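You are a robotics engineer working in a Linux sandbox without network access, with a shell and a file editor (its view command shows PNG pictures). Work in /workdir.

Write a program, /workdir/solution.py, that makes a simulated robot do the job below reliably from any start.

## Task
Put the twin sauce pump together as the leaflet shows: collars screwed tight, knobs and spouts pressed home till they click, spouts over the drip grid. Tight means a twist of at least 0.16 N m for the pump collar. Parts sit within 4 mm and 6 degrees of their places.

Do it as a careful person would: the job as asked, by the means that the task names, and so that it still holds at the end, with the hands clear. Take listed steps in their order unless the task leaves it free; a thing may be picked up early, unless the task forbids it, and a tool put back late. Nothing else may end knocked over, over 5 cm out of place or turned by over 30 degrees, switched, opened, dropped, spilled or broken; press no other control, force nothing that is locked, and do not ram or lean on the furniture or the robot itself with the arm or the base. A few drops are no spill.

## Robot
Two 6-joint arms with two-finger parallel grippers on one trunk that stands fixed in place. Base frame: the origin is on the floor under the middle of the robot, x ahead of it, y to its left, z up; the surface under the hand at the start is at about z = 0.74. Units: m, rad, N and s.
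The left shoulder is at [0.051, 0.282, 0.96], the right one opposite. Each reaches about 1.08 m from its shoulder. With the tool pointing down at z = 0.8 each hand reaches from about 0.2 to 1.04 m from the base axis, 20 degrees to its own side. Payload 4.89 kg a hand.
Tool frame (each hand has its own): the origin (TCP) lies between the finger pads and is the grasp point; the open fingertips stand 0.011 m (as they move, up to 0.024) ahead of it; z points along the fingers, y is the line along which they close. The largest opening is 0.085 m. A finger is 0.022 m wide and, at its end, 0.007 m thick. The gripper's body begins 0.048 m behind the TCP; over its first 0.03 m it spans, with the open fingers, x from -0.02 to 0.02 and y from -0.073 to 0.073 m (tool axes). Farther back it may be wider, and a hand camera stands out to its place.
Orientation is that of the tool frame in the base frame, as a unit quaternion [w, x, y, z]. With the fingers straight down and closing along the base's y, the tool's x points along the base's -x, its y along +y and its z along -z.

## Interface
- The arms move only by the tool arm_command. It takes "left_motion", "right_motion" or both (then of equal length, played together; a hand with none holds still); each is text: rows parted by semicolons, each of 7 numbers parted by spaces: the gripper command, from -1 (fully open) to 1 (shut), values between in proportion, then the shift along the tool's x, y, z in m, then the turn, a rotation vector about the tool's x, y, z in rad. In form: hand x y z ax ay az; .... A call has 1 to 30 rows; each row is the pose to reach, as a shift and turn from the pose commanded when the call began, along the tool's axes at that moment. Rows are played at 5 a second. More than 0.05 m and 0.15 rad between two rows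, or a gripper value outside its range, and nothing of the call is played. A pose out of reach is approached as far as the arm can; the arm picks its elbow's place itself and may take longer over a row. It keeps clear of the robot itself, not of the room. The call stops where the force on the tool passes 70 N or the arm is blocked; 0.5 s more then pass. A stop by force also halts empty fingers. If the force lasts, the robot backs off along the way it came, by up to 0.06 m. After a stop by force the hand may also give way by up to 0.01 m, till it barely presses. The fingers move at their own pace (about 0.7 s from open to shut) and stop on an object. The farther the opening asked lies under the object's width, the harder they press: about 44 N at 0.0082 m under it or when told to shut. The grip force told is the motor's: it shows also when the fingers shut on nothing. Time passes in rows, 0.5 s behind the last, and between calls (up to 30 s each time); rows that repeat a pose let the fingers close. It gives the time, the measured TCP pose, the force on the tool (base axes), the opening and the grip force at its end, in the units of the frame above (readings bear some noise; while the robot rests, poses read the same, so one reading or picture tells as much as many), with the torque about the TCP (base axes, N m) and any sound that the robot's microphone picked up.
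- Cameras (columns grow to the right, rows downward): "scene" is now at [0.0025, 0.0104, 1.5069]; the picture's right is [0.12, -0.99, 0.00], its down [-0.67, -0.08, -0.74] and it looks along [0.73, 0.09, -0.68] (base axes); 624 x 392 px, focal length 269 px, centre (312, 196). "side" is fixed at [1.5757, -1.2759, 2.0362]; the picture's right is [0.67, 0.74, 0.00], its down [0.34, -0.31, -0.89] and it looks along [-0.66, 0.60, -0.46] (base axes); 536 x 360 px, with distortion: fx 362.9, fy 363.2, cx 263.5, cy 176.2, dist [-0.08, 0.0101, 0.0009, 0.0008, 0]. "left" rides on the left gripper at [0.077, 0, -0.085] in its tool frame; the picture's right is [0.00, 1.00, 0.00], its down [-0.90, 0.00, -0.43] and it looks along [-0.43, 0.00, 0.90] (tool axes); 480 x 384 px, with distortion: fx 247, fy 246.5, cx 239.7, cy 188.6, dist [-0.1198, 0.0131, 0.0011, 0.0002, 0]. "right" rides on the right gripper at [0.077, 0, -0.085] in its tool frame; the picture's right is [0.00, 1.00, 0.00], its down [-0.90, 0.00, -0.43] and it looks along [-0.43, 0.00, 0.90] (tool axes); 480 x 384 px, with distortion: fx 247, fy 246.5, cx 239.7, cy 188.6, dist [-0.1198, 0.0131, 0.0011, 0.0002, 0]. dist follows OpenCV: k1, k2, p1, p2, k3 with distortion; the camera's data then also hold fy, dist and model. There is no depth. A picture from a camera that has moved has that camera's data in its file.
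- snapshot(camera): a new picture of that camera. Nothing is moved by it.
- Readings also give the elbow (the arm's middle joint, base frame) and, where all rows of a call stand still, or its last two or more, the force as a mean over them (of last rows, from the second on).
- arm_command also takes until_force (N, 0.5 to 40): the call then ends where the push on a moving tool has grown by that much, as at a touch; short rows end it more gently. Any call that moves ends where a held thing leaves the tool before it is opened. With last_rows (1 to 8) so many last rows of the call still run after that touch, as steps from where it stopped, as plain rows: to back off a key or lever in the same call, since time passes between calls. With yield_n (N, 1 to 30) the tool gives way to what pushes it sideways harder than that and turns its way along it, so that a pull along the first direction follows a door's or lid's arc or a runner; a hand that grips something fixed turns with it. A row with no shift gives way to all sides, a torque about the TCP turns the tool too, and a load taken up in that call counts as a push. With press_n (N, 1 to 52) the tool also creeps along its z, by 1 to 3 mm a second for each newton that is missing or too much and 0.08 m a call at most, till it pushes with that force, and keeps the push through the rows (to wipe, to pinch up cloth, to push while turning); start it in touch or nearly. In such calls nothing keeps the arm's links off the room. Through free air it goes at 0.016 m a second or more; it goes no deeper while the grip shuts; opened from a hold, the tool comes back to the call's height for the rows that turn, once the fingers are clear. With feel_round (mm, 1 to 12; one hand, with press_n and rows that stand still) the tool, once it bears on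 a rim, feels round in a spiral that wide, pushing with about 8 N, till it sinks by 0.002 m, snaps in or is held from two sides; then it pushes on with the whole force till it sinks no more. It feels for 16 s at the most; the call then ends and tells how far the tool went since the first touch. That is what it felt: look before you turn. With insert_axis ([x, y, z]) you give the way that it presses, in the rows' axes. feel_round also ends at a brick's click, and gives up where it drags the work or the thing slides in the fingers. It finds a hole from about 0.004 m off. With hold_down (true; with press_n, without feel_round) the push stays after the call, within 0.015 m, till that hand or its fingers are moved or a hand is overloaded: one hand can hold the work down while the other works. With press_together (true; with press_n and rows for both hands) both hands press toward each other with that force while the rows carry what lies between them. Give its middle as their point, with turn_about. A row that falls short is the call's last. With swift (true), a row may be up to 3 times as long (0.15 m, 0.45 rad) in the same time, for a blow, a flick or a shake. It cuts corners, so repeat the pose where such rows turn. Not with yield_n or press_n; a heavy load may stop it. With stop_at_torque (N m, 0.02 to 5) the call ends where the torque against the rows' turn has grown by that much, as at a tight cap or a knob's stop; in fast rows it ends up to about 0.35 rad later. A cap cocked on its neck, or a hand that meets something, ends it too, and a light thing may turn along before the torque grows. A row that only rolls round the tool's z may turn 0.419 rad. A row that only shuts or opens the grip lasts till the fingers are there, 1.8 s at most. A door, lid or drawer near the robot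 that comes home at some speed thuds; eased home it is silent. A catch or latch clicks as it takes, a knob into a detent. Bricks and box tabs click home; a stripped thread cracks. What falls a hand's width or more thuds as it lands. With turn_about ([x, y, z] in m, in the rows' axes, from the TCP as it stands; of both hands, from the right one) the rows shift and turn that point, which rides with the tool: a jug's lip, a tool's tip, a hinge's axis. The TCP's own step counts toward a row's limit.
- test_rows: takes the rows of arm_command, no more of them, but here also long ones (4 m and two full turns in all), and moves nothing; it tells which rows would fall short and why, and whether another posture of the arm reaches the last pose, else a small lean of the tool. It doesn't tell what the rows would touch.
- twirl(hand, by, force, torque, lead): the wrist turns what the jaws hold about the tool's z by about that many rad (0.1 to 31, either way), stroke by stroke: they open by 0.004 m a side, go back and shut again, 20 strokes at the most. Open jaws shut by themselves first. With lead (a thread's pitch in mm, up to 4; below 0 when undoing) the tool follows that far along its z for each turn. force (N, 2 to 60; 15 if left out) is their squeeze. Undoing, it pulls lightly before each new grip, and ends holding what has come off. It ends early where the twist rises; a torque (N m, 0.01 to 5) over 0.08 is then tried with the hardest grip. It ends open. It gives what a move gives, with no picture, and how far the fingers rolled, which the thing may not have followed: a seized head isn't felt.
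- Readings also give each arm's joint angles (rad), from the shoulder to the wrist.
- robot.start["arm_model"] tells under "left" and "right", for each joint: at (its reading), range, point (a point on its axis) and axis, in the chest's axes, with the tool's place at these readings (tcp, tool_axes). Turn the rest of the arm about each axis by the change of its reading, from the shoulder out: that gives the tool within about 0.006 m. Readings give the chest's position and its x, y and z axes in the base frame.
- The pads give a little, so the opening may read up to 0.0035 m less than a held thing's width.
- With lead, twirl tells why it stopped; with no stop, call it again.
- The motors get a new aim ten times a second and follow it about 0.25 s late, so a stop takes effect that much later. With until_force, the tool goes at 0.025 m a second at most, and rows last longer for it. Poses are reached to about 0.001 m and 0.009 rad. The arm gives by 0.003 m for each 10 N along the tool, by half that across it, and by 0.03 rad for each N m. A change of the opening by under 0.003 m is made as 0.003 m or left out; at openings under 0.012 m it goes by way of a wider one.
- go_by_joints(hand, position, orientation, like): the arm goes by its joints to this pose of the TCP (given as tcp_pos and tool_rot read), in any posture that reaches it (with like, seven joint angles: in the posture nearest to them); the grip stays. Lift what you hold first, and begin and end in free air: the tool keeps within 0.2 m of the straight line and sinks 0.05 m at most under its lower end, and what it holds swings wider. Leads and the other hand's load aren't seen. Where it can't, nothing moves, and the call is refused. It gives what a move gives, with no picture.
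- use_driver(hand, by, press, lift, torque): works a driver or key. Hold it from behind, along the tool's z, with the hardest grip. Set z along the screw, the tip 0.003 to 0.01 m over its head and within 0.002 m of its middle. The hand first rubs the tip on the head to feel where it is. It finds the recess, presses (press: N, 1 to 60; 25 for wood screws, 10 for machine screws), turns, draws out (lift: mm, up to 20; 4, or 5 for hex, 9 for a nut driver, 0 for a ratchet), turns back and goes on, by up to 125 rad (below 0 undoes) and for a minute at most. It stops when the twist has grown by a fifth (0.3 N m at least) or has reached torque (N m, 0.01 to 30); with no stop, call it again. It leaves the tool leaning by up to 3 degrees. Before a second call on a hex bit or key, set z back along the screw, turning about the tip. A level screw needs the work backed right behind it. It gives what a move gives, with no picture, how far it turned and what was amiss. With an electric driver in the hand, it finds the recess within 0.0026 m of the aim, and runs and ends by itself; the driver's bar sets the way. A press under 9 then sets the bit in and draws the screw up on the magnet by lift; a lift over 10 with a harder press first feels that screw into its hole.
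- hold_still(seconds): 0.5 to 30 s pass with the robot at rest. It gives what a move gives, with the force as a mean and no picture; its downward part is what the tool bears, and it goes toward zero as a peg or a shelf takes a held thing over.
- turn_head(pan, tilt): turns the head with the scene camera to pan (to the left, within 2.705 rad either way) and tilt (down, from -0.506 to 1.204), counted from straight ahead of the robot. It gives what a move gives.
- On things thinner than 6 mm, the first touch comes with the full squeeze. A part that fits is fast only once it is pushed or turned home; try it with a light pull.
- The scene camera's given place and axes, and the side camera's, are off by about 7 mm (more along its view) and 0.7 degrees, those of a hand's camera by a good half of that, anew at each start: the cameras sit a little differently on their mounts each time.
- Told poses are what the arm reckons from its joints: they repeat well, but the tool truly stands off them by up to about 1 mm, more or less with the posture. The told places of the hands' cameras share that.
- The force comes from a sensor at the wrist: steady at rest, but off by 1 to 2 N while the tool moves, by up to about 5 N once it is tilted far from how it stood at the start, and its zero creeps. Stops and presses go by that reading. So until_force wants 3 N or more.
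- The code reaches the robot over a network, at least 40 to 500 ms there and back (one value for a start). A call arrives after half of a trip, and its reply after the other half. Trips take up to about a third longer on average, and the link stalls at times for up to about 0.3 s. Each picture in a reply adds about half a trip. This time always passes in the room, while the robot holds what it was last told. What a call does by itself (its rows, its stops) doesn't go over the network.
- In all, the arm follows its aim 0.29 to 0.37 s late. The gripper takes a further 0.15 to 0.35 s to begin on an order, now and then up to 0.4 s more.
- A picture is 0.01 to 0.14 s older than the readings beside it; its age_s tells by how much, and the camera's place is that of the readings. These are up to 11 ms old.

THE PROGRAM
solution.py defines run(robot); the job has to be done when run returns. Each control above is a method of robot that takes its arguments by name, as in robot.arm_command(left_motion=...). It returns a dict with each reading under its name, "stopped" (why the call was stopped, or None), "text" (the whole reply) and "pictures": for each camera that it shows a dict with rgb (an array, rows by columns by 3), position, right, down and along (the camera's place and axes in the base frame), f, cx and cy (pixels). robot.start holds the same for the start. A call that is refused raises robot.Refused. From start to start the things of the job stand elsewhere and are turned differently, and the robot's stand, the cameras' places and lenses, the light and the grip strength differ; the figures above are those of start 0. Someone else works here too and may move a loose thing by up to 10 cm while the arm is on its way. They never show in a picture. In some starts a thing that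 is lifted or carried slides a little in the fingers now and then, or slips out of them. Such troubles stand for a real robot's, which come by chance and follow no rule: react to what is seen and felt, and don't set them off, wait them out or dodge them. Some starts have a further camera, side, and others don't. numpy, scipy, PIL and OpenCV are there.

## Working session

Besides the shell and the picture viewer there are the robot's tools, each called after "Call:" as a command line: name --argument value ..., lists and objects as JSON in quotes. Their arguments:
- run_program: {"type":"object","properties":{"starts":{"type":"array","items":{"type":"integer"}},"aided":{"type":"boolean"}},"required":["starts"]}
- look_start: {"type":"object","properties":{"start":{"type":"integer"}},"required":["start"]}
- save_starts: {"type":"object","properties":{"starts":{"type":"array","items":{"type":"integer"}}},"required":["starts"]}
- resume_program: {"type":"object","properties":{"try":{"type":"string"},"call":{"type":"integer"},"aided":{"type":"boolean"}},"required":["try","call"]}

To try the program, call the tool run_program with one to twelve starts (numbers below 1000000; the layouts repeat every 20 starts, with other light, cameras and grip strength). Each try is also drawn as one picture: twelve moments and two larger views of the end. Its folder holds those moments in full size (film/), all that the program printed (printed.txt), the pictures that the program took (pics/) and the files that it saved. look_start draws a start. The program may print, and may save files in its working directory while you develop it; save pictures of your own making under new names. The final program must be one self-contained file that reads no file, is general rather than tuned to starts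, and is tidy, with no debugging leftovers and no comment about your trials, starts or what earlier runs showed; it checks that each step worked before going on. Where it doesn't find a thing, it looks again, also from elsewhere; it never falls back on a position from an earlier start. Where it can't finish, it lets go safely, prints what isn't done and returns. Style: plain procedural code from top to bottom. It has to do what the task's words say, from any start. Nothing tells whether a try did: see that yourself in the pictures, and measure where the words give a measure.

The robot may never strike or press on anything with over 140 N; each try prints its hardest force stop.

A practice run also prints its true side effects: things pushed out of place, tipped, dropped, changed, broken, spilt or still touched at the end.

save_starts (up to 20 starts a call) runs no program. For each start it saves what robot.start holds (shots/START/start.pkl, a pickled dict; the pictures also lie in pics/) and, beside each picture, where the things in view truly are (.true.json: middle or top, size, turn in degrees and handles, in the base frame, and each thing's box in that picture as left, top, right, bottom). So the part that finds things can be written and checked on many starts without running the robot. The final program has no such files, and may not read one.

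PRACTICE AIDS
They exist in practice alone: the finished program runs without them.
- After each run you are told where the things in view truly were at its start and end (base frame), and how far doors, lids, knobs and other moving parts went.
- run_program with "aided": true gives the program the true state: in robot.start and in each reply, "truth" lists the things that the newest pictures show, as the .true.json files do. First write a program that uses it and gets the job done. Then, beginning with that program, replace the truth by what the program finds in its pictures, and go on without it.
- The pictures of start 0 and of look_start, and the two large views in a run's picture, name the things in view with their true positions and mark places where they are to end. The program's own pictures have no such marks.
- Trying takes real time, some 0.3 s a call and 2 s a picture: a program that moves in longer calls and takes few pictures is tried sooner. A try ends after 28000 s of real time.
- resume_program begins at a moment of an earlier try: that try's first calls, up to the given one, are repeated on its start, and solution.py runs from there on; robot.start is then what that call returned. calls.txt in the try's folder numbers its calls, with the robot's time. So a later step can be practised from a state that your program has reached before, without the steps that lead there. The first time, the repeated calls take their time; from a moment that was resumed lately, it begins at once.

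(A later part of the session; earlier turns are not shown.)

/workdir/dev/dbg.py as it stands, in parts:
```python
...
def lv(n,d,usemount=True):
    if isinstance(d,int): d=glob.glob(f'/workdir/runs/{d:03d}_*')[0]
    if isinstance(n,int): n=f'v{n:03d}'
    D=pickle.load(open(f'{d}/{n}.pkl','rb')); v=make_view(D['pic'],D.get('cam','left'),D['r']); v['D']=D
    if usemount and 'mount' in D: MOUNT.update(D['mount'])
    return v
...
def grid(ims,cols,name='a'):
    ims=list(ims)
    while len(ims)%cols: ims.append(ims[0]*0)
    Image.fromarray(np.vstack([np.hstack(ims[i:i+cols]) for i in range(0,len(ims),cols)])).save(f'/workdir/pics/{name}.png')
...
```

```bash
cd /workdir/dev; cat vis.py shapes.py fit.py
```

```text
import numpy as np, cv2
from scipy.spatial.transform import Rotation as Rot

MM = 0.001
UP = np.array([0.0, 0.0, 1.0])
MOUNT = {'left': np.zeros(6), 'right': np.zeros(6), 'scene': np.zeros(6)}


def turn(vector):
    return Rot.from_rotvec(vector).as_matrix()


def tip_ahead(opening):
    """How far the fingertips stand ahead of the TCP at this opening."""
    return np.sqrt(0.0575 ** 2 - (opening / 2 - 0.0055) ** 2) - 0.033


def tool_pose(reply, hand):
    w, x, y, z = reply[hand + '_tool_rot']
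    return np.array(reply[hand + '_tcp_pos']), Rot.from_quat([x, y, z, w]).as_matrix()


def make_view(pic, camera, reply):
    view = dict(camera=camera, rgb=pic['rgb'], image=cv2.GaussianBlur(pic['rgb'].astype(np.float32), (0, 0), 0.7),
                place=np.array(pic['position'], float), axes=np.array([pic['right'], pic['down'], pic['along']], float),
                focal=np.array([pic['f'], pic.get('fy', pic['f'])]), centre=np.array([pic['cx'], pic['cy']]) - 0.5,
                dist=np.array(pic.get('dist', np.zeros(5)), float))
    if camera != 'scene':
        view['tool'], view['opening'] = tool_pose(reply, camera), reply[camera + '_opening']
    return view


def camera_pose(view, mount=None):
    mount = MOUNT[view['camera']] if mount is None else mount
    return view['place'] + mount[:3] @ view['axes'], turn(-mount[3:]) @ view['axes']


def project(view, points, mount=None):
    place, axes = camera_pose(view, mount)
    q = (points - place) @ axes.T
    depth = np.maximum(q[..., 2], 0.01)
    x, y = np.clip(q[..., 0] / depth, -3, 3), np.clip(q[..., 1] / depth, -3, 3)
    k1, k2, p1, p2, _ = view['dist']
    r2 = x * x + y * y
    gain = 1 + k1 * r2 + k2 * r2 * r2
    bent = np.stack([x * gain + 2 * p1 * x * y + p2 * (r2 + 2 * x * x), y * gain + p1 * (r2 + 2 * y * y) + 2 * p2 * x * y], -1)
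    return bent * view['focal'] + view['centre']


def sample(image, pixels):
    flat = pixels.reshape(-1, pixels.shape[-2], 2).astype(np.float32)
    values = cv2.remap(image, flat, None, cv2.INTER_LINEAR, borderMode=cv2.BORDER_REPLICATE)
    return values.reshape(pixels.shape[:-1] + image.shape[2:])


def in_sight(view, points):
    """Which points lie in the picture and are not behind the camera's own gripper."""
    pixels = project(view, points)
    rows, columns = view['image'].shape[:2]
    seen = (pixels > 3).all(-1) & (pixels < [columns - 4, rows - 4]).all(-1)
    if 'tool' in view:
        tcp, axes = view['tool']
        eye, local = (camera_pose(view)[0] - tcp) @ axes, (points - tcp) @ axes
        half, tip = view['opening'] / 2, tip_ahead(view['opening'])
        for x in (-0.012, -0.004, 0.004, 0.0125, 0.02):
            share = (eye[0] - x) / np.maximum(eye[0] - local[..., 0], 1e-6)
            y, z = (eye[k] + share * (local[..., k] - eye[k]) for k in (1, 2))
            back = tip + 0.0015 - z
            finger = (x < 0.015) & (back > 0) & (abs(y) > half - 0.0015) & (abs(y) < half + 0.010 + 0.35 * back)
            links = (back > 0.036) & (abs(y) < 0.08) & ((abs(y) > half - 0.0015 - 0.85 * (back - 0.036)) | (z < -0.045))
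            seen &= ~((share < 1) & (finger | links))
    return seen


def outline(shape, eye):
    """Points and tangents (part frame) of the shape's edges as they show from the eye."""
    points, tangents = [], []
    eye = eye / MM
    for kind, *size in shape:
        if kind == 'circle':
            centre, radius, part = np.array(size[0], float), size[1], size[2]
            angle = np.linspace(0, 2 * np.pi, int(np.clip(radius * 3, 24, 56)), endpoint=False)
            out = np.c_[np.cos(angle), np.sin(angle), 0 * angle]
            p, t = centre + radius * out, np.cross(UP, out)
            facing = ((eye - p) * out).sum(1) / np.linalg.norm(eye - p, axis=1)
            keep = {'all': facing > -2, 'near': facing > 0.03, 'far': facing < -0.03}[part]
            p, t = p[keep], t[keep]
        elif kind == 'ball':
            centre, radius = np.array(size[0], float), size[1]
            distance = np.linalg.norm(eye - centre)
            sight = (eye - centre) / distance
            a = np.cross(sight, [0.36, 0.93, 0])
            a /= np.linalg.norm(a)
            angle = np.linspace(0, 2 * np.pi, 40, endpoint=False)[:, None]
            out = np.cos(angle) * a + np.sin(angle) * np.cross(sight, a)
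            p = centre + radius * (out * np.sqrt(1 - (radius / distance) ** 2) + sight * radius / distance)
            t = np.cross(sight, out)
        else:
            a, b = np.array(size[0], float), np.array(size[1], float)
            length = np.linalg.norm(b - a)
            way, count = (b - a) / length, int(np.clip(length / 2.5, 3, 30))
            p = a + (np.arange(count)[:, None] + 0.5) / count * (b - a)
            if kind == 'tube':
                sight = eye - a - ((eye - a) @ way) * way
                distance = max(np.linalg.norm(sight), 1.01 * size[2])
                lean = size[2] / distance
                side = size[2] * np.sqrt(1 - lean ** 2) * np.cross(way, sight / distance)
                p = np.r_[p + side, p - side] + sight * lean ** 2
            elif len(size) > 2 and (eye - a) @ np.array(size[2]) <= 0:
                continue
            t = np.tile(way, (len(p), 1))
        points.append(p)
        tangents.append(t)
    return np.concatenate(points) * MM, np.concatenate(tangents)


def edge_samples(view, shape, place, axes):
    """The shape's visible edge points (part frame), their pixels and their normals in the picture."""
    points, tangents = outline(shape, (camera_pose(view)[0] - place) @ axes)
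    world = place + points @ axes.T
    pixels = project(view, world)
    along = project(view, world + MM * tangents @ axes.T) - pixels
    along /= np.linalg.norm(along, axis=1, keepdims=True) + 1e-9
    seen = in_sight(view, world)
    return points[seen], pixels[seen], np.c_[along[:, 1], -along[:, 0]][seen]


def find_edges(view, pixels, normals, reach):
    """Offset (pixels) and weight of the nearest clear edge along each normal."""
    steps = np.arange(-reach - 1, reach + 1.01, 0.5)
    line = pixels[:, None] + steps[None, :, None] * normals[:, None]
    aside = np.c_[-normals[:, 1], normals[:, 0]][:, None]
    colours = sum(sample(view['image'], line + k * aside) for k in (-1, 0, 1)) / 3
    slope = np.linalg.norm(colours[:, 2:] - colours[:, :-2], axis=2)
    steps = steps[1:-1]
    strength = slope / (slope + 14)
    peak = (slope[:, 1:-1] >= slope[:, :-2]) & (slope[:, 1:-1] > slope[:, 2:])
    merit = peak * strength[:, 1:-1] * np.exp(-0.5 * (steps[1:-1] / reach) ** 2)
    row, best = np.arange(len(pixels)), merit.argmax(1) + 1
    a, b, c = slope[row, best - 1], slope[row, best], slope[row, best + 1]
    offset = steps[best] + 0.25 * np.clip((a - c) / np.minimum(a - 2 * b + c, -1e-6), -1, 1)
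    return offset, strength[row, best] * (merit.max(1) > 0) * (b > 3)


def circle(z, radius, part='all', at=(0, 0)):
    return [('circle', (*at, z), radius, part)]


def wall(low, high, radius, at=(0, 0)):
    return [('tube', (*at, low), (*at, high), radius)]


def lines(*corners, facing=None):
    return [('line', a, b) + ((facing,) if facing else ()) for a, b in zip(corners, corners[1:])]


def rectangle(x0, x1, y0, y1, z):
    return lines((x0, y0, z), (x1, y0, z), (x1, y1, z), (x0, y1, z), (x0, y0, z))


# Edges of the parts in mm, from the middle of the foot; x points away from the station's front.
SHAPES = {
    'pan': rectangle(-27.6, 27.6, -99.6, 99.6, 20),
    'grid': rectangle(-23.5, 23.5, -95, 95, 16),
    'cylinder': circle(88, 22.2) + circle(88, 17) + circle(0, 18.5, 'near') + wall(0, 50, 18.5),
    'ball': [('ball', (0, 0, 9.5), 9.5)],
    'spring': circle(44, 14, 'far') + circle(1, 14, 'near') + wall(2, 43, 14),
    'plunger': circle(16, 14.7, 'far') + circle(0, 14.7, 'near') + wall(0, 16, 14.7) + wall(28, 93, 5.9) + circle(95, 4.9),
    'collar': circle(16, 27.9) + circle(0, 27.9, 'near') + wall(0, 16, 27.9),
    'ring': circle(14, 11.8) + circle(0, 11.8, 'near') + wall(0, 14, 11.8),
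    'knob': circle(24, 15.1) + circle(19.4, 18.9) + circle(11.4, 18.9, 'near') + wall(11.4, 19.4, 18.9),
    'sign': lines((-2, 24.7, 12), (-2, 24.7, 42), (-2, -24.7, 42), (-2, -24.7, 12)) + lines((2, 24.7, 42), (2, -24.7, 42)),
    'spout': wall(38, 62, 5.9) + [('tube', (-10, 0, 74), (-50, 0, 74), 5.9)] + wall(54, 62, 5.9, (-60.5, 0)) + circle(54, 5.9, 'near', (-60.5, 0)),
}
SIDE = {'left': 1, 'right': -1}
NECK, SOCKET, SLOT, LEDGE = 50, -8, 96.4, -68
BODY = lines((105, 130, 134.5), (-25, 130, 134.5), (-25, -130, 134.5), (105, -130, 134.5))
BODY += lines((-30, 129.5, 13), (-105, 129.5, 13), (-105, -129.5, 13), (-30, -129.5, 13))
FRAME = lines((-97, 101.6, 19.5), (-39, 101.6, 19.5), (-39, -101.6, 19.5), (-97, -101.6, 19.5))
BORES = []
for y in (65, -65):
    BODY += lines((-25.4, y - 37.7, 88.4), (-25.4, y + 37.7, 88.4), (-25.4, y + 37.7, 111.1), (-25.4, y - 37.7, 111.1), (-25.4, y - 37.7, 88.4), facing=(-1, 0, 0))
    BODY += wall(137, 148, 10.3, (SOCKET, y)) + circle(134.5, 10.3, 'near', (SOCKET, y)) + circle(150.3, 10.3, 'all', (SOCKET, y))
    BODY += rectangle(SLOT - 2.3, SLOT + 2.3, y - 25.8, y + 25.8, 146)
    BORES += circle(147, 19.2, 'all', (NECK, y))


def freedom(shift=(0, 0, 0), twist=(0, 0, 0), axes=np.eye(3), lever=np.zeros(3)):
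    """The ways a thing may move in a fit, each scaled by its expected size; turns are about a point 'lever' off it."""
    ways = [np.r_[size * axis, 0, 0, 0] for size, axis in zip(shift, axes.T) if size]
    ways += [size * np.r_[np.cross(lever, axis), axis] for size, axis in zip(twist, axes.T) if size]
    return np.array(ways).reshape(-1, 6)


def refine(views, things, reaches=(5, 3, 2, 1.5, 1.5), with_mount=False):
    """Move the things (and the camera's mount) until their outlines lie on the pictures' edges."""
    camera = views[0]['camera']
    spread = np.array([0.004] * 3 + [0.008] * 3)
    first = np.cumsum([0] + [len(thing['free']) for thing in things])
    state = np.r_[np.zeros(first[-1]), MOUNT[camera] / spread if with_mount else []]
    for reach in reaches:
        slopes, misses, weights = [np.zeros((0, len(state)))], [np.zeros(0)], [np.zeros(0)]
        for k, thing in enumerate(things):
            hits, errors = [np.zeros(0)], [np.zeros(0)]
            for view in views:
                points, pixels, normals = edge_samples(view, thing['shape'], thing['place'], thing['axes'])
                if len(points) < 4:
                    continue
                offset, weight = find_edges(view, pixels, normals, reach)
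                arm = points @ thing['axes'].T
                world = thing['place'] + arm
                across = lambda moved: ((moved - pixels) * normals).sum(1) / 1e-5
                by_shift = np.stack([across(project(view, world + 1e-5 * e)) for e in np.eye(3)], 1)
                slope = np.zeros((len(points), len(state)))
                slope[:, first[k]:first[k + 1]] = np.c_[by_shift, np.cross(arm, by_shift)] @ thing['free'].T
                if with_mount:
                    slope[:, -6:] = np.stack([across(project(view, world, MOUNT[camera] + 1e-5 * e)) for e in np.eye(6)], 1) * spread
                slopes.append(slope)
                misses.append(offset)
                weights.append(weight)
                hits.append(weight * np.exp(-0.5 * (offset / 0.7) ** 2))
            hits = np.concatenate(hits)
            thing['count'], thing['match'] = len(hits), hits.sum() / max(len(hits), 12)
        slope, miss, weight = np.concatenate(slopes), np.concatenate(misses), np.concatenate(weights)
        step = np.zeros(len(state))
        for width in (1.0, 0.6, 0.4, 0.25, 0.25, 0.25):
            trust = (weight / 0.6) ** 2 / (1 + ((miss - slope @ step) / (width * reach)) ** 2) ** 2
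            step = np.linalg.solve(slope.T @ (slope * trust[:, None]) + np.eye(len(state)), slope.T @ (miss * trust) - state)
        state += step
        for k, thing in enumerate(things):
            change = step[first[k]:first[k + 1]] @ thing['free']
            thing['place'], thing['axes'] = thing['place'] + change[:3], turn(change[3:]) @ thing['axes']
        if with_mount:
            MOUNT[camera] = state[-6:] * spread


def edge_field(view, blur):
    """Products of the colour gradients, scaled so that faint and strong edges count much alike."""
    if ('field', blur) not in view:
        image = cv2.GaussianBlur(view['rgb'].astype(np.float32), (0, 0), blur)
        gx, gy = (cv2.Sobel(image, -1, *order, scale=(0.5 + blur / 2) / 8) for order in ((1, 0), (0, 1)))
        xx, xy, yy = (gx * gx).sum(2), (gx * gy).sum(2), (gy * gy).sum(2)
        size = np.sqrt(xx + yy) + 1e-3
        view['field', blur] = np.dstack([xx - yy, 2 * xy]) / (size * (size + 12))[..., None]
    return view['field', blur]


def edge_scores(view, shape, place, axes, changes, blur):
    """How well the shape's outline lies on edges after each of the changes (rows of shift and turn)."""
    points, _, normals = edge_samples(view, shape, place, axes)
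    if len(points) < 6:
        return np.zeros(len(changes))
    every = max(1, len(points) // 120)
    arm, normals = points[::every] @ axes.T, normals[::every]
    double = np.c_[normals[:, 0] ** 2 - normals[:, 1] ** 2, 2 * normals[:, 0] * normals[:, 1]]
    scores = []
    for some in np.array_split(changes, len(changes) // 2000 + 1):
        world = place + some[:, None, :3] + arm @ turn(some[:, 3:]).transpose(0, 2, 1)
        scores.append((sample(edge_field(view, blur), project(view, world)) * double).sum(2).mean(1))
    return np.concatenate(scores)


def search(view, thing, ways, tries=3):
    """Scan the thing over a grid and refine the best spots; each way is a step (shift and turn) and a count."""
    steps = np.array([step for step, _ in ways])
    grid = np.stack(np.meshgrid(*[np.arange(-count, count + 1) for _, count in ways], indexing='ij'), -1).reshape(-1, len(ways))
    pitch = np.linalg.norm(steps[0, :3]) * view['focal'][0] / np.linalg.norm(thing['place'] - view['place'])
    blur = float(np.clip(np.round(pitch * 1.2) / 2, 1, 3))
    scores = edge_scores(view, thing['shape'], thing['place'], thing['axes'], grid @ steps, blur)
    found = []
    for _ in range(tries):
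        best = scores.argmax()
        if scores[best] < -1:
            break
        change = grid[best] @ steps
        found.append(dict(thing, place=thing['place'] + change[:3], axes=turn(change[3:]) @ thing['axes']))
        refine([view], found[-1:], (2.5, 2, 1.5, 1.5))
        scores[abs(grid - grid[best]).max(1) <= 1] = -2
    thing.update(max(found, key=lambda spot: spot['match']))


def on_table(span, step=0.0015, swing=0.0, swing_step=0.02):
    count = int(np.ceil(span / step))
    return [(step * np.eye(6)[0], count), (step * np.eye(6)[1], count), (swing_step * np.eye(6)[5], int(np.ceil(swing / swing_step)))]
```

```bash
cd /workdir/dev; cat mot.py xdev.py x12.py e6.py e7.py dbg.py mk.sh
```

```text
DOWN = np.diag([-1.0, 1.0, -1.0])
STATE = {'opening': {'left': 0.085, 'right': 0.085}, 'aim': {}}


def call(control, **arguments):
    STATE['reply'] = getattr(STATE['robot'], control)(**arguments)
    return STATE['reply']


def reading(hand, name):
    return np.array(STATE['reply'][hand + '_' + name])


def where(hand):
    return tool_pose(STATE['reply'], hand)


def aimed(hand):
    """The tool axes last commanded; the measured ones where a stop has made them uncertain."""
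    measured = where(hand)[1]
    if hand not in STATE['aim'] or Rot.from_matrix(STATE['aim'][hand].T @ measured).magnitude() > 0.04:
        STATE['aim'][hand] = measured
    return STATE['aim'][hand]


def pointing(yaw=0.0, lean=0.0):
    """Tool axes with the fingers down, turned by yaw and leaning their tips away from the camera."""
    return turn(yaw * UP) @ turn([0, -lean, 0]) @ DOWN


def yaw_of(axes):
    return np.arctan2(-axes[0, 1], axes[1, 1])


def stretch(hand, place, axes):
    """Distance from shoulder to wrist that this tool pose needs; the arm is straight at 0.817 m."""
    base = np.array(STATE['robot'].start['arm_model'][hand]['point'][0]) + STATE['robot'].start['chest position']
    wrist = place - 0.242 * axes[:, 2] - base
    out = np.sqrt(max(wrist[0] ** 2 + wrist[1] ** 2 - 0.127 ** 2, 1e-6))
    heading = np.arctan2(wrist[1], wrist[0]) + SIDE[hand] * np.arctan2(0.127, out)
    ahead = np.array([np.cos(heading), np.sin(heading), 0])
    link = np.cross(axes[:, 2], np.cross(UP, ahead))
    link /= np.linalg.norm(link)
    return np.hypot(out - 0.1 * link @ ahead, wrist[2] - 0.1 * link[2])


def lean_to_reach(hand, places, yaw, least=0.0, most=1.1):
    """The smallest lean with which the hand reaches all these places, or None."""
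    for lean in np.arange(least, most + 0.01, 0.05):
        if all(stretch(hand, place, pointing(yaw, lean)) < 0.806 for place in places):
            return lean
    return None


def play(rows, **options):
    """Play rows of shifts and turns, given per hand in base axes."""
    motions, aims = {}, {}
    for hand, steps in rows.items():
        axes, steps = aimed(hand), np.array(steps, float)
        grip = np.clip(1 - 2 * STATE['opening'][hand] / 0.085, -1, 1)
        local = np.c_[steps[:, :3] @ axes, steps[:, 3:] @ axes]
        motions[hand + '_motion'] = '; '.join(' '.join(f'{value:.5f}' for value in (grip, *row)) for row in local)
        aims[hand] = turn(steps[-1, 3:]) @ axes
    reply = call('arm_command', **motions, **options)
    for hand, axes in aims.items():
        turned = np.any(np.abs(np.array(rows[hand])[:, 3:]) > 0.01)
        STATE['aim'][hand] = where(hand)[1] if reply['stopped'] and turned else axes
    return reply


def move_hands(goals, stride=0.035, rest=0, **options):
    """Straight moves that start and end softly; goals holds a place and axes (None: as they are) per hand."""
    for _ in range(6):
        ways = {}
        for hand, (place, axes) in goals.items():
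            shift = np.zeros(3) if place is None else place - where(hand)[0]
            twist = np.zeros(3) if axes is None else Rot.from_matrix(axes @ aimed(hand).T).as_rotvec()
            ways[hand] = np.r_[shift, twist]
        count = int(np.ceil(max(max(np.linalg.norm(way[:3]) / stride, np.linalg.norm(way[3:]) / 0.13, 1) for way in ways.values())))
        paces = np.ones(count) if count < 3 else np.r_[0.35, 0.7, np.ones(count - 2), 0.7, 0.35]
        shares = np.r_[np.cumsum(paces) / paces.sum(), np.ones(rest)]
        reply = play({hand: shares[:30, None] * way for hand, way in ways.items()}, **options)
        if len(shares) <= 30 or reply['stopped']:
            break
    return reply


def move(hand, place=None, axes=None, **options):
    return move_hands({hand: (place, axes)}, **options)


def shift(hand, by, stride=0.01, rest=0, **options):
    """Shift the commanded pose, whatever pushes on the tool."""
    count = int(np.clip(np.ceil(np.linalg.norm(by) / stride), 1, 30 - rest))
    shares = np.r_[np.arange(1, count + 1) / count, np.ones(rest)]
    return play({hand: shares[:, None] * np.r_[by, 0, 0, 0]}, **options)


def settle(hand, goal, point=np.zeros(3), within=0.0003):
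    """Take out what is left of the arm's error, for a point that rides with the tool."""
    for gain in (1, 0.9, 0.7, 0.6, 0.6):
        here, axes = where(hand)
        miss = goal - here - axes @ point
        if np.linalg.norm(miss * [1, 1, 0.4]) < within:
            break
        shift(hand, gain * miss)


def set_jaws(hand, opening):
    STATE['opening'][hand] = opening
    play({hand: np.zeros((2, 6))})
    return float(reading(hand, 'opening'))

import pickle, re
N = [0]
def look(hand, tag=''):
    reply = STATE['robot'].snapshot(camera=hand)
    N[0] += 1
    name = f'v{N[0]:03d}'
    pickle.dump(dict(pic=reply['pictures'][hand], cam=hand, tag=tag, mount={k: v.copy() for k, v in MOUNT.items()}, truth=reply.get('truth'), r={k: v for k, v in STATE['reply'].items() if k not in ('pictures', 'truth')}), open(name + '.pkl', 'wb'))
    cv2.imwrite(name + '.png', reply['pictures'][hand]['rgb'][..., ::-1])
    STATE['truth'] = reply.get('truth')
    return make_view(reply['pictures'][hand], hand, STATE['reply'])
def say(tag, hand):
    r = STATE['reply']
    extra = [l for l in r['text'].split('\n') if not re.match(r'(time_s|left|right|chest|head)', l)]
    print(tag, np.round(reading(hand, 'tcp_pos') / MM, 1), 'F', reading(hand, 'force'), 'T', reading(hand, 'wrist_torque'), 'o', r[hand + '_opening'], 'g', r[hand + '_finger_force'], r['stopped'] or '', extra or '')
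def truth(name, near):
    c = [t for t in STATE['truth'] if name in t['name'].split()]
    t = min(c, key=lambda t: np.linalg.norm(np.array(t['centre'][:2]) - near[:2]))
    return np.r_[t['centre'][:2], t['foot_top_z'][0]], turn(UP * np.radians(t['yaw'] + 90))
def show(tag, t):
    print(tag, np.round(t['place'] / MM, 1), np.round(np.degrees(Rot.from_matrix(t['axes']).as_rotvec()), 2), 'match', round(t['match'], 2), t['count'])

HOME = {'left': np.array([0.68, 0.40, 0.98]), 'right': np.array([0.68, -0.33, 0.98])}
OFF = dict(pan=(-225, 0), grid=(-225, 0), cylinder=(0, 85), ball=(-160, 0), spring=(-80, 85), plunger=(0, 0), collar=(-80, 0), ring=(-160, 85), knob=(-102.5, -85), sign=(-160, -85), spout=(11, -85))
TRAY = {'left': (np.array([0.9115, 0.3535, 0.744]), np.eye(3)), 'right': (np.array([0.9105, -0.2522, 0.744]), turn(UP * np.radians(3)))}
# fingertips in the part's frame, width gripped, room around it, lean
GRIP = dict(pan=((0, 98.7, 10.5), 2.5, 20, 0.2), grid=((0, 0, 19.5), 10, 20, 0.2), cylinder=((0, 0, 82), 44.4, 16, 0), ball=((0, 0, 5.5), 19, 16, 0),
            spring=((0, 0, 33), 28, 16, 0), plunger=((0, 0, 72), 12, 18, 0), collar=((0, 0, 3), 56, 16, 0), ring=((0, 0, 3), 24, 16, 0),
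            knob=((0, 0, 7), 38, 16, 0), sign=((0, 0, 26), 50, 14, 0), spout=((-6, 0, 57), 12, 18, 0))
ST = dict(place=np.array([0.7516, 0.0435, 0.7398]), axes=turn(UP * np.radians(-0.4)), free=freedom((0.01, 0.01, 0.001), (0, 0, 0.1)), shape=BODY + BORES)

def begin(robot):
    STATE.update(robot=robot, reply=robot.start, truth=robot.start.get('truth'))
    MOUNT['left'] = np.array([-0.0013, 0.0011, -0.0018, 0.0049, -0.0032, 0.0052]); MOUNT['right'] = np.array([0.0042, 0.0022, -0.0092, -0.0017, 0.0027, -0.0019])

def travel(hand, place, axes, z=0.95):
    here = where(hand)[0]
    z = max(z, place[2])
    if here[2] < z - 0.01:
        move(hand, np.r_[min(here[0], 0.87), here[1], z])
    move(hand, np.r_[min(place[0], 0.87), place[1], z], axes)
    move(hand, place, axes)

def pick(hand, name, squeeze=0.0, z=0.95):
    p, R = TRAY[hand]
    part = dict(shape=SHAPES[name], place=p + R @ np.r_[OFF[name], 0] * MM, axes=R, free=freedom((0.01, 0.01, 0.0003), (0, 0, 0.1 if name in ('pan', 'grid', 'sign', 'spout') else 0)))
    tip, width, room, lean = GRIP[name]
    tip = np.array(tip) * MM
    A = pointing(yaw_of(part['axes']), lean)
    tcp = part['place'] + part['axes'] @ tip - tip_ahead(width * MM) * A[:, 2]
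    STATE['opening'][hand] = 0.085
    travel(hand, tcp + 0.05 * UP + [-0.01, 0, 0], A, z)
    v = look(hand, name)
    if name not in ('ball', 'spring', 'grid'):
        search(v, part, on_table(0.005, 0.001, 0.02 if name in ('pan', 'sign', 'spout') else 0, 0.01)); show(name, part)
    A = pointing(yaw_of(part['axes']), lean)
    tcp = part['place'] + part['axes'] @ tip - tip_ahead(width * MM) * A[:, 2]
    STATE['opening'][hand] = (width + room) * MM
    move(hand, tcp + 0.03 * UP, A, rest=2)
    move(hand, tcp, A, stride=0.012); settle(hand, tcp)
    set_jaws(hand, squeeze); say(' shut', hand)
    here, A = where(hand)
    local = (part['place'] - here) @ A
    if name not in ('pan',): local[1] = (-tip @ part['axes'].T @ A)[1]
    held = dict(name=name, place=local, axes=A.T @ part['axes'])
    move(hand, here + 0.035 * UP, stride=0.012); say(' lifted', hand)
    return held

def seen_in_hand(hand, v, held):
    here, A = where(hand)
    t = dict(shape=SHAPES[held['name']], place=here + A @ held['place'], axes=A @ held['axes'])
    p0, R0 = t['place'], t['axes']
    t['free'] = freedom((0.002, 0.0005, 0.002), (0.02 if held['name'] == 'pan' else 0.005, 0.05, 0.02 if held['name'] in ('pan', 'grid', 'sign', 'spout') else 0), A, A @ (held['place'] - [0, 0, 0.018]))
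    refine([v], [t], (4, 3, 2, 1.5, 1.5))
    print(' in hand', np.round((t['place'] - p0) / MM, 1), np.round(np.degrees(Rot.from_matrix(t['axes'] @ R0.T).as_rotvec()), 1), round(t['match'], 2), t['count'])
    return dict(held, place=(t['place'] - here) @ A, axes=A.T @ t['axes'])

def tool_for(held, at):
    goal = ST['place'] + ST['axes'] @ np.array(at) * MM
    A = ST['axes'] @ held['axes'].T
    return goal - A @ held['place'], A, goal

def bring(hand, held, at, z=1.0, use=False):
    tcp, A, goal = tool_for(held, at)
    travel(hand, tcp, A, z)
    v = look(hand, 'hover ' + held['name'])
    search(v, ST, on_table(0.003, 0.001, 0.01, 0.01)); show(' station', ST)
    seen = seen_in_hand(hand, v, held)
    if use: held.update(seen)
    tcp, A, goal = tool_for(held, at)
    move(hand, tcp, A); settle(hand, goal, held['place'])

def report(tag, hand, held):
    here, A = where(hand)
    r = STATE['reply']
    extra = [l for l in r['text'].split('\n') if not re.match(r'(time_s|left|right|chest|head|stopped)', l)]
    print(' ', tag, np.round((here + A @ held['place'] - ST['place']) @ ST['axes'] / MM, 1), 'F', reading(hand, 'force'), 'Tz', reading(hand, 'wrist_torque')[2], 'o', r[hand + '_opening'], (r['stopped'] or '')[30:70], extra or '')

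def lower(hand, held, by, force=5, stride=0.003):
    shift(hand, -by * MM * UP, stride=stride, until_force=force); report('lower', hand, held)

def release(hand, held, by=8, up=0.04):
    set_jaws(hand, float(reading(hand, 'opening')) + by * MM); report('open', hand, held)
    move(hand, where(hand)[0] + up * UP, stride=0.015)
    STATE['opening'][hand] = 0.085
    move(hand, where(hand)[0] + [-0.01, 0, 0.01], rest=2)
    look(hand, 'after ' + held['name'])
    travel(hand, HOME[hand], pointing(), 0.98)

HOME = {'left': np.array([0.68, 0.40, 0.98]), 'right': np.array([0.68, -0.33, 0.98])}

def see_station(hand, st, extra=[]):
    v = look(hand, 'station')
    st['shape'] = BODY + extra
    refine([v], [st], (6, 4, 3, 2, 1.5, 1.5)); show('station', st)
    return v

def run(robot):
    STATE.update(robot=robot, reply=robot.start, truth=robot.start['truth'])
    T0 = robot.start['truth']
    for hand, y in (('left', 0.37), ('right', -0.24)):
        STATE['truth'] = T0
        things = []
        for n in ('cylinder', 'ring', 'plunger'):
            p, R = truth(n, np.array([0.8, y]))
            things.append(dict(n=n, shape=SHAPES[n], place=p, axes=R, free=freedom((0.01, 0.01, 0.0005))))
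        for n, d in (('collar', (-0.08, 0, 0)), ('knob', (-0.1025, -0.085, 0))):
            things.append(dict(n=n, shape=SHAPES[n], place=p + R @ d, axes=R, free=freedom((0.01, 0.01, 0.0005))))
        views = []
        for p, yaw in (((0.80, y, 0.98), 0), ((0.82, y, 0.89), 0.9), ((0.82, y, 0.89), -0.9), ((0.84, y, 0.88), 0)):
            move(hand, np.array(p), pointing(yaw))
            views.append(look(hand, 'cal'))
        refine(views[:1], things, (10, 7, 5, 3), True)
        refine(views, things, (10, 7, 5, 3, 2, 1.5, 1.5), True)
        print(hand, 'mount', MOUNT[hand].round(5).tolist())
        for t in things: show(t['n'], t)
        move(hand, HOME[hand], pointing())
    STATE['truth'] = T0
    p, R = truth('station', np.zeros(2))
    st = dict(place=p, axes=R, free=freedom((0.01, 0.01, 0.001), (0, 0, 0.1)))
    move('left', p + R @ [-0.12, 0.03, 0.22], pointing(0, 0.3))
    see_station('left', st, FRAME + BORES)
    goal = np.array([0.745, 0.045, 0.74])
    grips = {}
    for hand in ('left', 'right'):
        s = st['place'] + st['axes'] @ [SOCKET * MM, SIDE[hand] * 0.065, 0.1345]
        yaw = yaw_of(st['axes']) - SIDE[hand] * 0.6
        lean = lean_to_reach(hand, [s + 0.06 * UP], yaw, 0.5)
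        A = pointing(yaw, lean)
        tip = s + (0.002 + 0.011 * np.sin(lean)) * UP + turn(yaw * UP) @ [0.005, 0, 0]
        grips[hand] = (tip - tip_ahead(0.02) * A[:, 2], A)
        STATE['opening'][hand] = 0.042
        print(hand, lean)
    move_hands({h: (p + 0.03 * UP - 0.03 * A[:, 2], A) for h, (p, A) in grips.items()})
    move_hands({h: (p + 0.02 * UP, A) for h, (p, A) in grips.items()})
    move_hands(grips, stride=0.008)
    for h in grips: say('at', h); print(grips[h][0])
    STATE['opening'] = dict(left=0, right=0)
    play({h: np.zeros((2, 6)) for h in grips})
    for h in grips: say('shut', h)
    Q = st['axes'].T
    ends = {h: (goal + Q @ (p - st['place']) + (0.0015 + st['place'][2] - 0.74) * UP, Q @ A) for h, (p, A) in grips.items()}
    move_hands(ends, stride=0.012)
    for h in grips: say('drawn', h)
    STATE['opening'] = dict(left=0.04, right=0.04)
    play({h: np.zeros((2, 6)) for h in grips})
    move_hands({h: (p + 0.05 * UP, A) for h, (p, A) in ends.items()})
    STATE['opening'] = dict(left=0.085, right=0.085)
    move_hands({h: (HOME[h], pointing()) for h in ends})
    for hand in ('left', 'right'):
        st['place'], st['axes'] = goal, np.eye(3)
        for z in (0.98, 0.93):
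            move(hand, goal + [0.04, SIDE[hand] * 0.065, z - 0.74], pointing())
            see_station(hand, st, FRAME + BORES)
        move(hand, HOME[hand], pointing())
    print(truth('station', np.zeros(2)))

def run(robot):
    begin(robot)
    held = pick('left', 'pan'); ST['shape'] = BODY + FRAME
    bring('left', held, (LEDGE, 0, 40), 0.88, True); lower('left', held, 32); release('left', held)
    ST['shape'] = BODY + BORES
    held = pick('right', 'grid')
    bring('right', held, (LEDGE, 0, 45), 0.88); lower('right', held, 35); release('right', held)
    for hand in SIDE:
        held = pick(hand, 'cylinder')
        bring(hand, held, (NECK, 65 * SIDE[hand], 157), 1.0); lower(hand, held, 18); lower(hand, held, 76, stride=0.005); release(hand, held)
import sys,pickle,glob,time
from PIL import Image
for f in ('vis','shapes','fit'): exec(open(f'/workdir/dev/{f}.py').read())
def lv(n,d,usemount=True):
    if isinstance(d,int): d=glob.glob(f'/workdir/runs/{d:03d}_*')[0]
    if isinstance(n,int): n=f'v{n:03d}'
    D=pickle.load(open(f'{d}/{n}.pkl','rb')); v=make_view(D['pic'],D.get('cam','left'),D['r']); v['D']=D
    if usemount and 'mount' in D: MOUNT.update(D['mount'])
    return v
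def show(tag, t):
    print(tag, np.round(t['place'] / MM, 1), np.round(np.degrees(Rot.from_matrix(t['axes']).as_rotvec()), 2), 'match', round(t['match'], 2), t['count'])
def overlay(v,items,size=400,pad=12,full=False):
    items=[(t['shape'],t['place'],t['axes']) if isinstance(t,dict) else t for t in items]
    px=np.concatenate([edge_samples(v,*it)[1] for it in items]+[np.zeros((0,2))])
    if full or len(px)==0: c=np.array([240,192]); half=240
    else: c=(px.min(0)+px.max(0))/2; half=(px.max(0)-px.min(0)).max()/2+pad
    s=size/(2*half); M=np.array([[-s,0,size/2+s*c[0]],[0,-s,size/2+s*c[1]]])
    im=cv2.warpAffine(v['rgb'],M,(size,size),flags=cv2.INTER_CUBIC)
    for p in px@M[:,:2].T+M[:,2]: cv2.circle(im,(int(p[0]*8),int(p[1]*8)),7,(0,255,0),-1,cv2.LINE_AA,3)
    return im[size//10:-size//10] if full else im
def grid(ims,cols,name='a'):
    ims=list(ims)
    while len(ims)%cols: ims.append(ims[0]*0)
    Image.fromarray(np.vstack([np.hstack(ims[i:i+cols]) for i in range(0,len(ims),cols)])).save(f'/workdir/pics/{name}.png')
def plane(v,o,a,b,na,nb,res=0.2,tick=10):
    A,B=np.meshgrid(np.arange(*na,res),np.arange(nb[1],nb[0],-res)); P=np.array(o)+MM*(A[...,None]*a+B[...,None]*b)
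    im=np.ascontiguousarray(cv2.remap(v['rgb'],project(v,P).astype(np.float32),None,cv2.INTER_CUBIC))
    for t in np.arange(np.ceil(na[0]/tick),na[1]/tick)*tick:
        X=int((t-na[0])/res); im[:,X]=im[:,X]*0.7+[0,76,0]; cv2.putText(im,f'{t:.0f}',(X+2,12),0,0.35,(255,255,0))
    for t in np.arange(np.ceil(nb[0]/tick),nb[1]/tick)*tick:
        Y=min(int((nb[1]-t)/res),len(im)-1); im[Y]=im[Y]*0.7+[0,76,0]; cv2.putText(im,f'{t:.0f}',(2,Y-2),0,0.35,(255,255,0))
    return im
def pack(ims,W=1600,name='a'):
    x=y=h=0; out=np.zeros((3000,W,3),np.uint8)
    for im in ims:
        if x+im.shape[1]>W: x=0;y+=h+4;h=0
        out[y:y+im.shape[0],x:x+im.shape[1]]=im; x+=im.shape[1]+4; h=max(h,im.shape[0])
    Image.fromarray(out[:y+h]).save(f'/workdir/pics/{name}.png')cat: mk.sh: No such file or directory
```

```bash
cd /workdir; cat mk.sh; ls runs/009_start12 runs/009_start12/*/ | head -80; cat runs/009_start12/printed.txt; cat shots/12/pics/000_scene.true.json | head -c 3000
```

```text
cd /workdir/dev; cat vis.py shapes.py fit.py mot.py xdev.py "$@" > ../solution.py
runs/009_start12:
calls.txt
film
film.png
pics
printed.txt
solution.py
v001.pkl
v001.png
v002.pkl
v002.png
v003.pkl
v003.png
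v004.pkl
v004.png
v005.pkl
v005.png
v006.pkl
v006.png
v007.pkl
v007.png
v008.pkl
v008.png
v009.pkl
v009.png
v010.pkl
v010.png
v011.pkl
v011.png
v012.pkl
v012.png

runs/009_start12/film/:
00_0s.png
01_18s.png
02_30s.png
03_50s.png
04_69s.png
05_86s.png
06_98s.png
07_118s.png
08_141s.png
09_168s.png
10_189s.png
11_220s.png

runs/009_start12/pics/:
052_left.json
052_left.png
063_left.json
063_left.png
076_left.json
076_left.png
083_right.json
083_right.png
099_right.json
099_right.png
112_right.json
112_right.png
119_left.json
119_left.png
134_left.json
134_left.png
147_left.json
147_left.png
154_right.json
154_right.png
169_right.json
169_right.png
178_right.json
178_right.png
pan [685.  351.6 744. ] [ 0.    0.   -0.58] match 0.42 76
 shut [681.4 450.6 778.6] F [ 0.1  0.7 -0.9] T [-0.1  -0.04  0.04] o 0.003 g 34.2  
 lifted [681.5 450.7 813.2] F [-1.3 -0.8 -2.5] T [ 0.17 -0.22  0.02] o 0.003 g 34.3  
 station [749.2  42.  738.9] [ 0.    0.   -0.84] match 0.53 93
 in hand [ 0.  -0.1  0.3] [ 0.4 -1.  -0.5] 0.45 25
  lower [-67.9  -0.6  22.8] F [-0.3  0.3 -0.5] Tz 0.02 o 0.003 the force on the tool changed by as much 
  open [-67.9  -0.6  22.8] F [-0.6  0.3 -0.2] Tz 0.01 o 0.0107  
 shut [ 680.8 -265.   787.6] F [ 0.5 -0.8  0. ] T [0.15 0.06 0.03] o 0.0118 g 38.8  
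 lifted [ 681.2 -264.3  821.8] F [ 0.5 -0.5 -1.3] T [0.03 0.05 0.01] o 0.0118 g 38.9  
 station [749.5  44.6 738.5] [ 0.    0.   -0.22] match 0.52 90
 in hand [ 1.3  0.1 -3.6] [-0.  -0.1  0.2] 0.43 57
  lower [-67.3   0.   25.9] F [0.9 0.1 0.6] Tz 0.0 o 0.0118  the force on the tool changed by as muc 
  open [-67.4  -0.1  26. ] F [ 0.4 -0.2  0.5] Tz 0.04 o 0.0204  
cylinder [911.1 438.6 744. ] [0. 0. 0.] match 0.74 169
 shut [911.4 438.4 848.2] F [ 0.2  0.1 -0.2] T [0.   0.02 0.03] o 0.0444 g 38.7  
 lifted [911.4 439.2 883.2] F [-0.4 -0.3 -0.9] T [ 0.07 -0.07  0.01] o 0.0444 g 38.4  
 station [752.3  43.5 739.3] [ 0.    0.   -0.96] match 0.52 633
 in hand [ 1.   0.  -0.6] [ 0.3 -0.3  0. ] 0.59 163
  lower [ 49.9  65.2 138.8] F [-0.4 -0.5 -0.9] Tz 0.02 o 0.0444  
  lower [49.6 65.3 67.7] F [-0.2  0.   0.5] Tz 0.03 o 0.0444  the force on the tool changed by as muc 
  open [49.6 65.3 67.7] F [-0.4  0.3 -0.3] Tz 0.03 o 0.0533  
cylinder [ 906.2 -167.2  744. ] [0. 0. 3.] match 0.65 170
 shut [ 906.1 -167.3  848.6] F [-0.1 -0.5 -0.1] T [ 0.03 -0.02  0.01] o 0.0444 g 38.8  
 lifted [ 905.9 -167.5  882.8] F [-0.1 -0.2  0. ] T [ 0.01 -0.01  0.01] o 0.0444 g 38.6  
 station [751.6  44.7 739.4] [ 0.    0.   -0.29] match 0.4 634
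 in hand [ 0.6  0.4 -0.4] [-0.   0.2  0. ] 0.58 155
  lower [ 49.5 -65.4 139.2] F [ 0.3 -0.4  0. ] Tz 0.03 o 0.0444  
  lower [ 50.  -64.7  66.5] F [ 0.4 -0.8  0.8] Tz 0.03 o 0.0444 : the force on the tool changed by as mu 
  open [ 50.  -64.7  66.5] F [ 0.3 -0.8  0.3] Tz 0.02 o 0.0533  
{"time_s": 0.0, "things": [{"name": "sauce pump station", "centre": [0.877, 0.049, 0.815], "size": [0.26, 0.21, 0.151], "yaw": -93.0, "tilt": 0, "foot_top_z": [0.74, 0.891], "box": [267, 143, 346, 215]}, {"name": "pump cylinder", "centre": [0.91, 0.44, 0.788], "size": [0.044, 0.044, 0.088], "yaw": -90.0, "tilt": 0, "foot_top_z": [0.744, 0.832], "box": [196, 162, 206, 187]}, {"name": "valve ball", "centre": [0.75, 0.355, 0.753], "size": [0.019, 0.019, 0.019], "yaw": -90.0, "tilt": 0, "foot_top_z": [0.744, 0.763]}, {"name": "pump spring", "centre": [0.83, 0.44, 0.766], "size": [0.028, 0.028, 0.045], "yaw": -90.0, "tilt": 0, "foot_top_z": [0.744, 0.789], "box": [191, 187, 202, 200]}, {"name": "pump plunger", "centre": [0.91, 0.355, 0.791], "size": [0.03, 0.03, 0.095], "yaw": -90.0, "tilt": 0, "foot_top_z": [0.744, 0.839], "box": [222, 168, 231, 187]}, {"name": "portion ring", "centre": [0.75, 0.44, 0.751], "size": [0.024, 0.024, 0.014], "yaw": -90.0, "tilt": 0, "foot_top_z": [0.744, 0.758], "box": [186, 209, 194, 216]}, {"name": "ketchup sign", "centre": [0.75, 0.27, 0.765], "size": [0.05, 0.004, 0.042], "yaw": -90.0, "tilt": 0, "foot_top_z": [0.744, 0.786], "box": [231, 206, 247, 214]}, {"name": "pump cylinder", "centre": [0.906, -0.167, 0.788], "size": [0.044, 0.044, 0.088], "yaw": -87.0, "tilt": 0, "foot_top_z": [0.744, 0.832], "box": [361, 167, 375, 193]}, {"name": "valve ball", "centre": [0.751, -0.261, 0.753], "size": [0.019, 0.019, 0.019], "yaw": -87.0, "tilt": 0, "foot_top_z": [0.744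, 0.763]}, {"name": "pump spring", "centre": [0.826, -0.172, 0.766], "size": [0.028, 0.028, 0.045], "yaw": -87.0, "tilt": 0, "foot_top_z": [0.744, 0.789], "box": [365, 193, 375, 206]}, {"name": "pump plunger", "centre": [0.911, -0.252, 0.791], "size": [0.03, 0.03, 0.095], "yaw": -87.0, "tilt": 0, "foot_top_z": [0.744, 0.839], "box": [385, 168, 395, 192]}, {"name": "portion ring", "centre": [0.746, -0.176, 0.751], "size": [0.024, 0.024, 0.014], "yaw": -87.0, "tilt": 0, "foot_top_z": [0.744, 0.758], "box": [369, 215, 377, 223]}, {"name": "mustard sign", "centre": [0.755, -0.346, 0.765], "size": [0.05, 0.004, 0.042], "yaw": -87.0, "tilt": 0, "foot_top_z": [0.744, 0.786], "box": [416, 211, 434, 219]}, {"name": "drip pan", "centre": [0.685, 0.355, 0.754], "size": [0.2, 0.056, 0.02], "yaw": -90.0, "tilt": 0, "foot_top_z": [0.744, 0.764], "box": [175, 218, 242, 236]}, {"name": "drip grid", "centre": [0.686, -0.264, 0.76], "size": [0.19, 0.047, 0.032], "yaw": -87.0, "tilt": 0, "foot_top_z": [0.744, 0.776], "box": [372, 226, 435, 241]}, {"name": "pump collar", "centre": [0.83, 0.355, 0.752], "size": [0.056, 0.056, 0.016], "yaw": -90.0, "tilt": 0, "foot_top_z": [0.744, 0.76], "box": [212, 191, 229, 204]}]}
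```

View /workdir/start0/pics/000_scene.png

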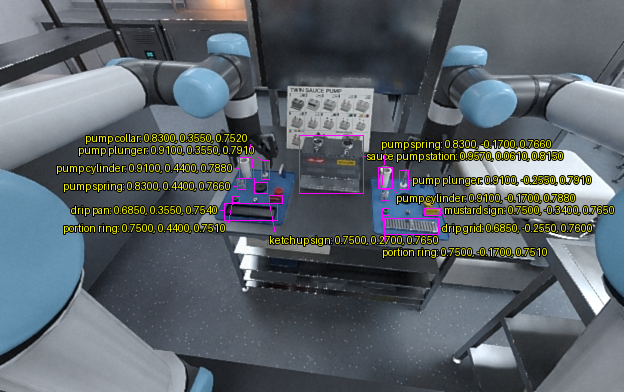

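```bash
cd /workdir/dev; python3 -c "
exec(open('dbg.py').read())
ims=[np.ascontiguousarray(lv(n,9)['rgb'][::-1,::-1]) for n in range(1,13)]
grid(ims,4)
"
```

```text
(no output)
```

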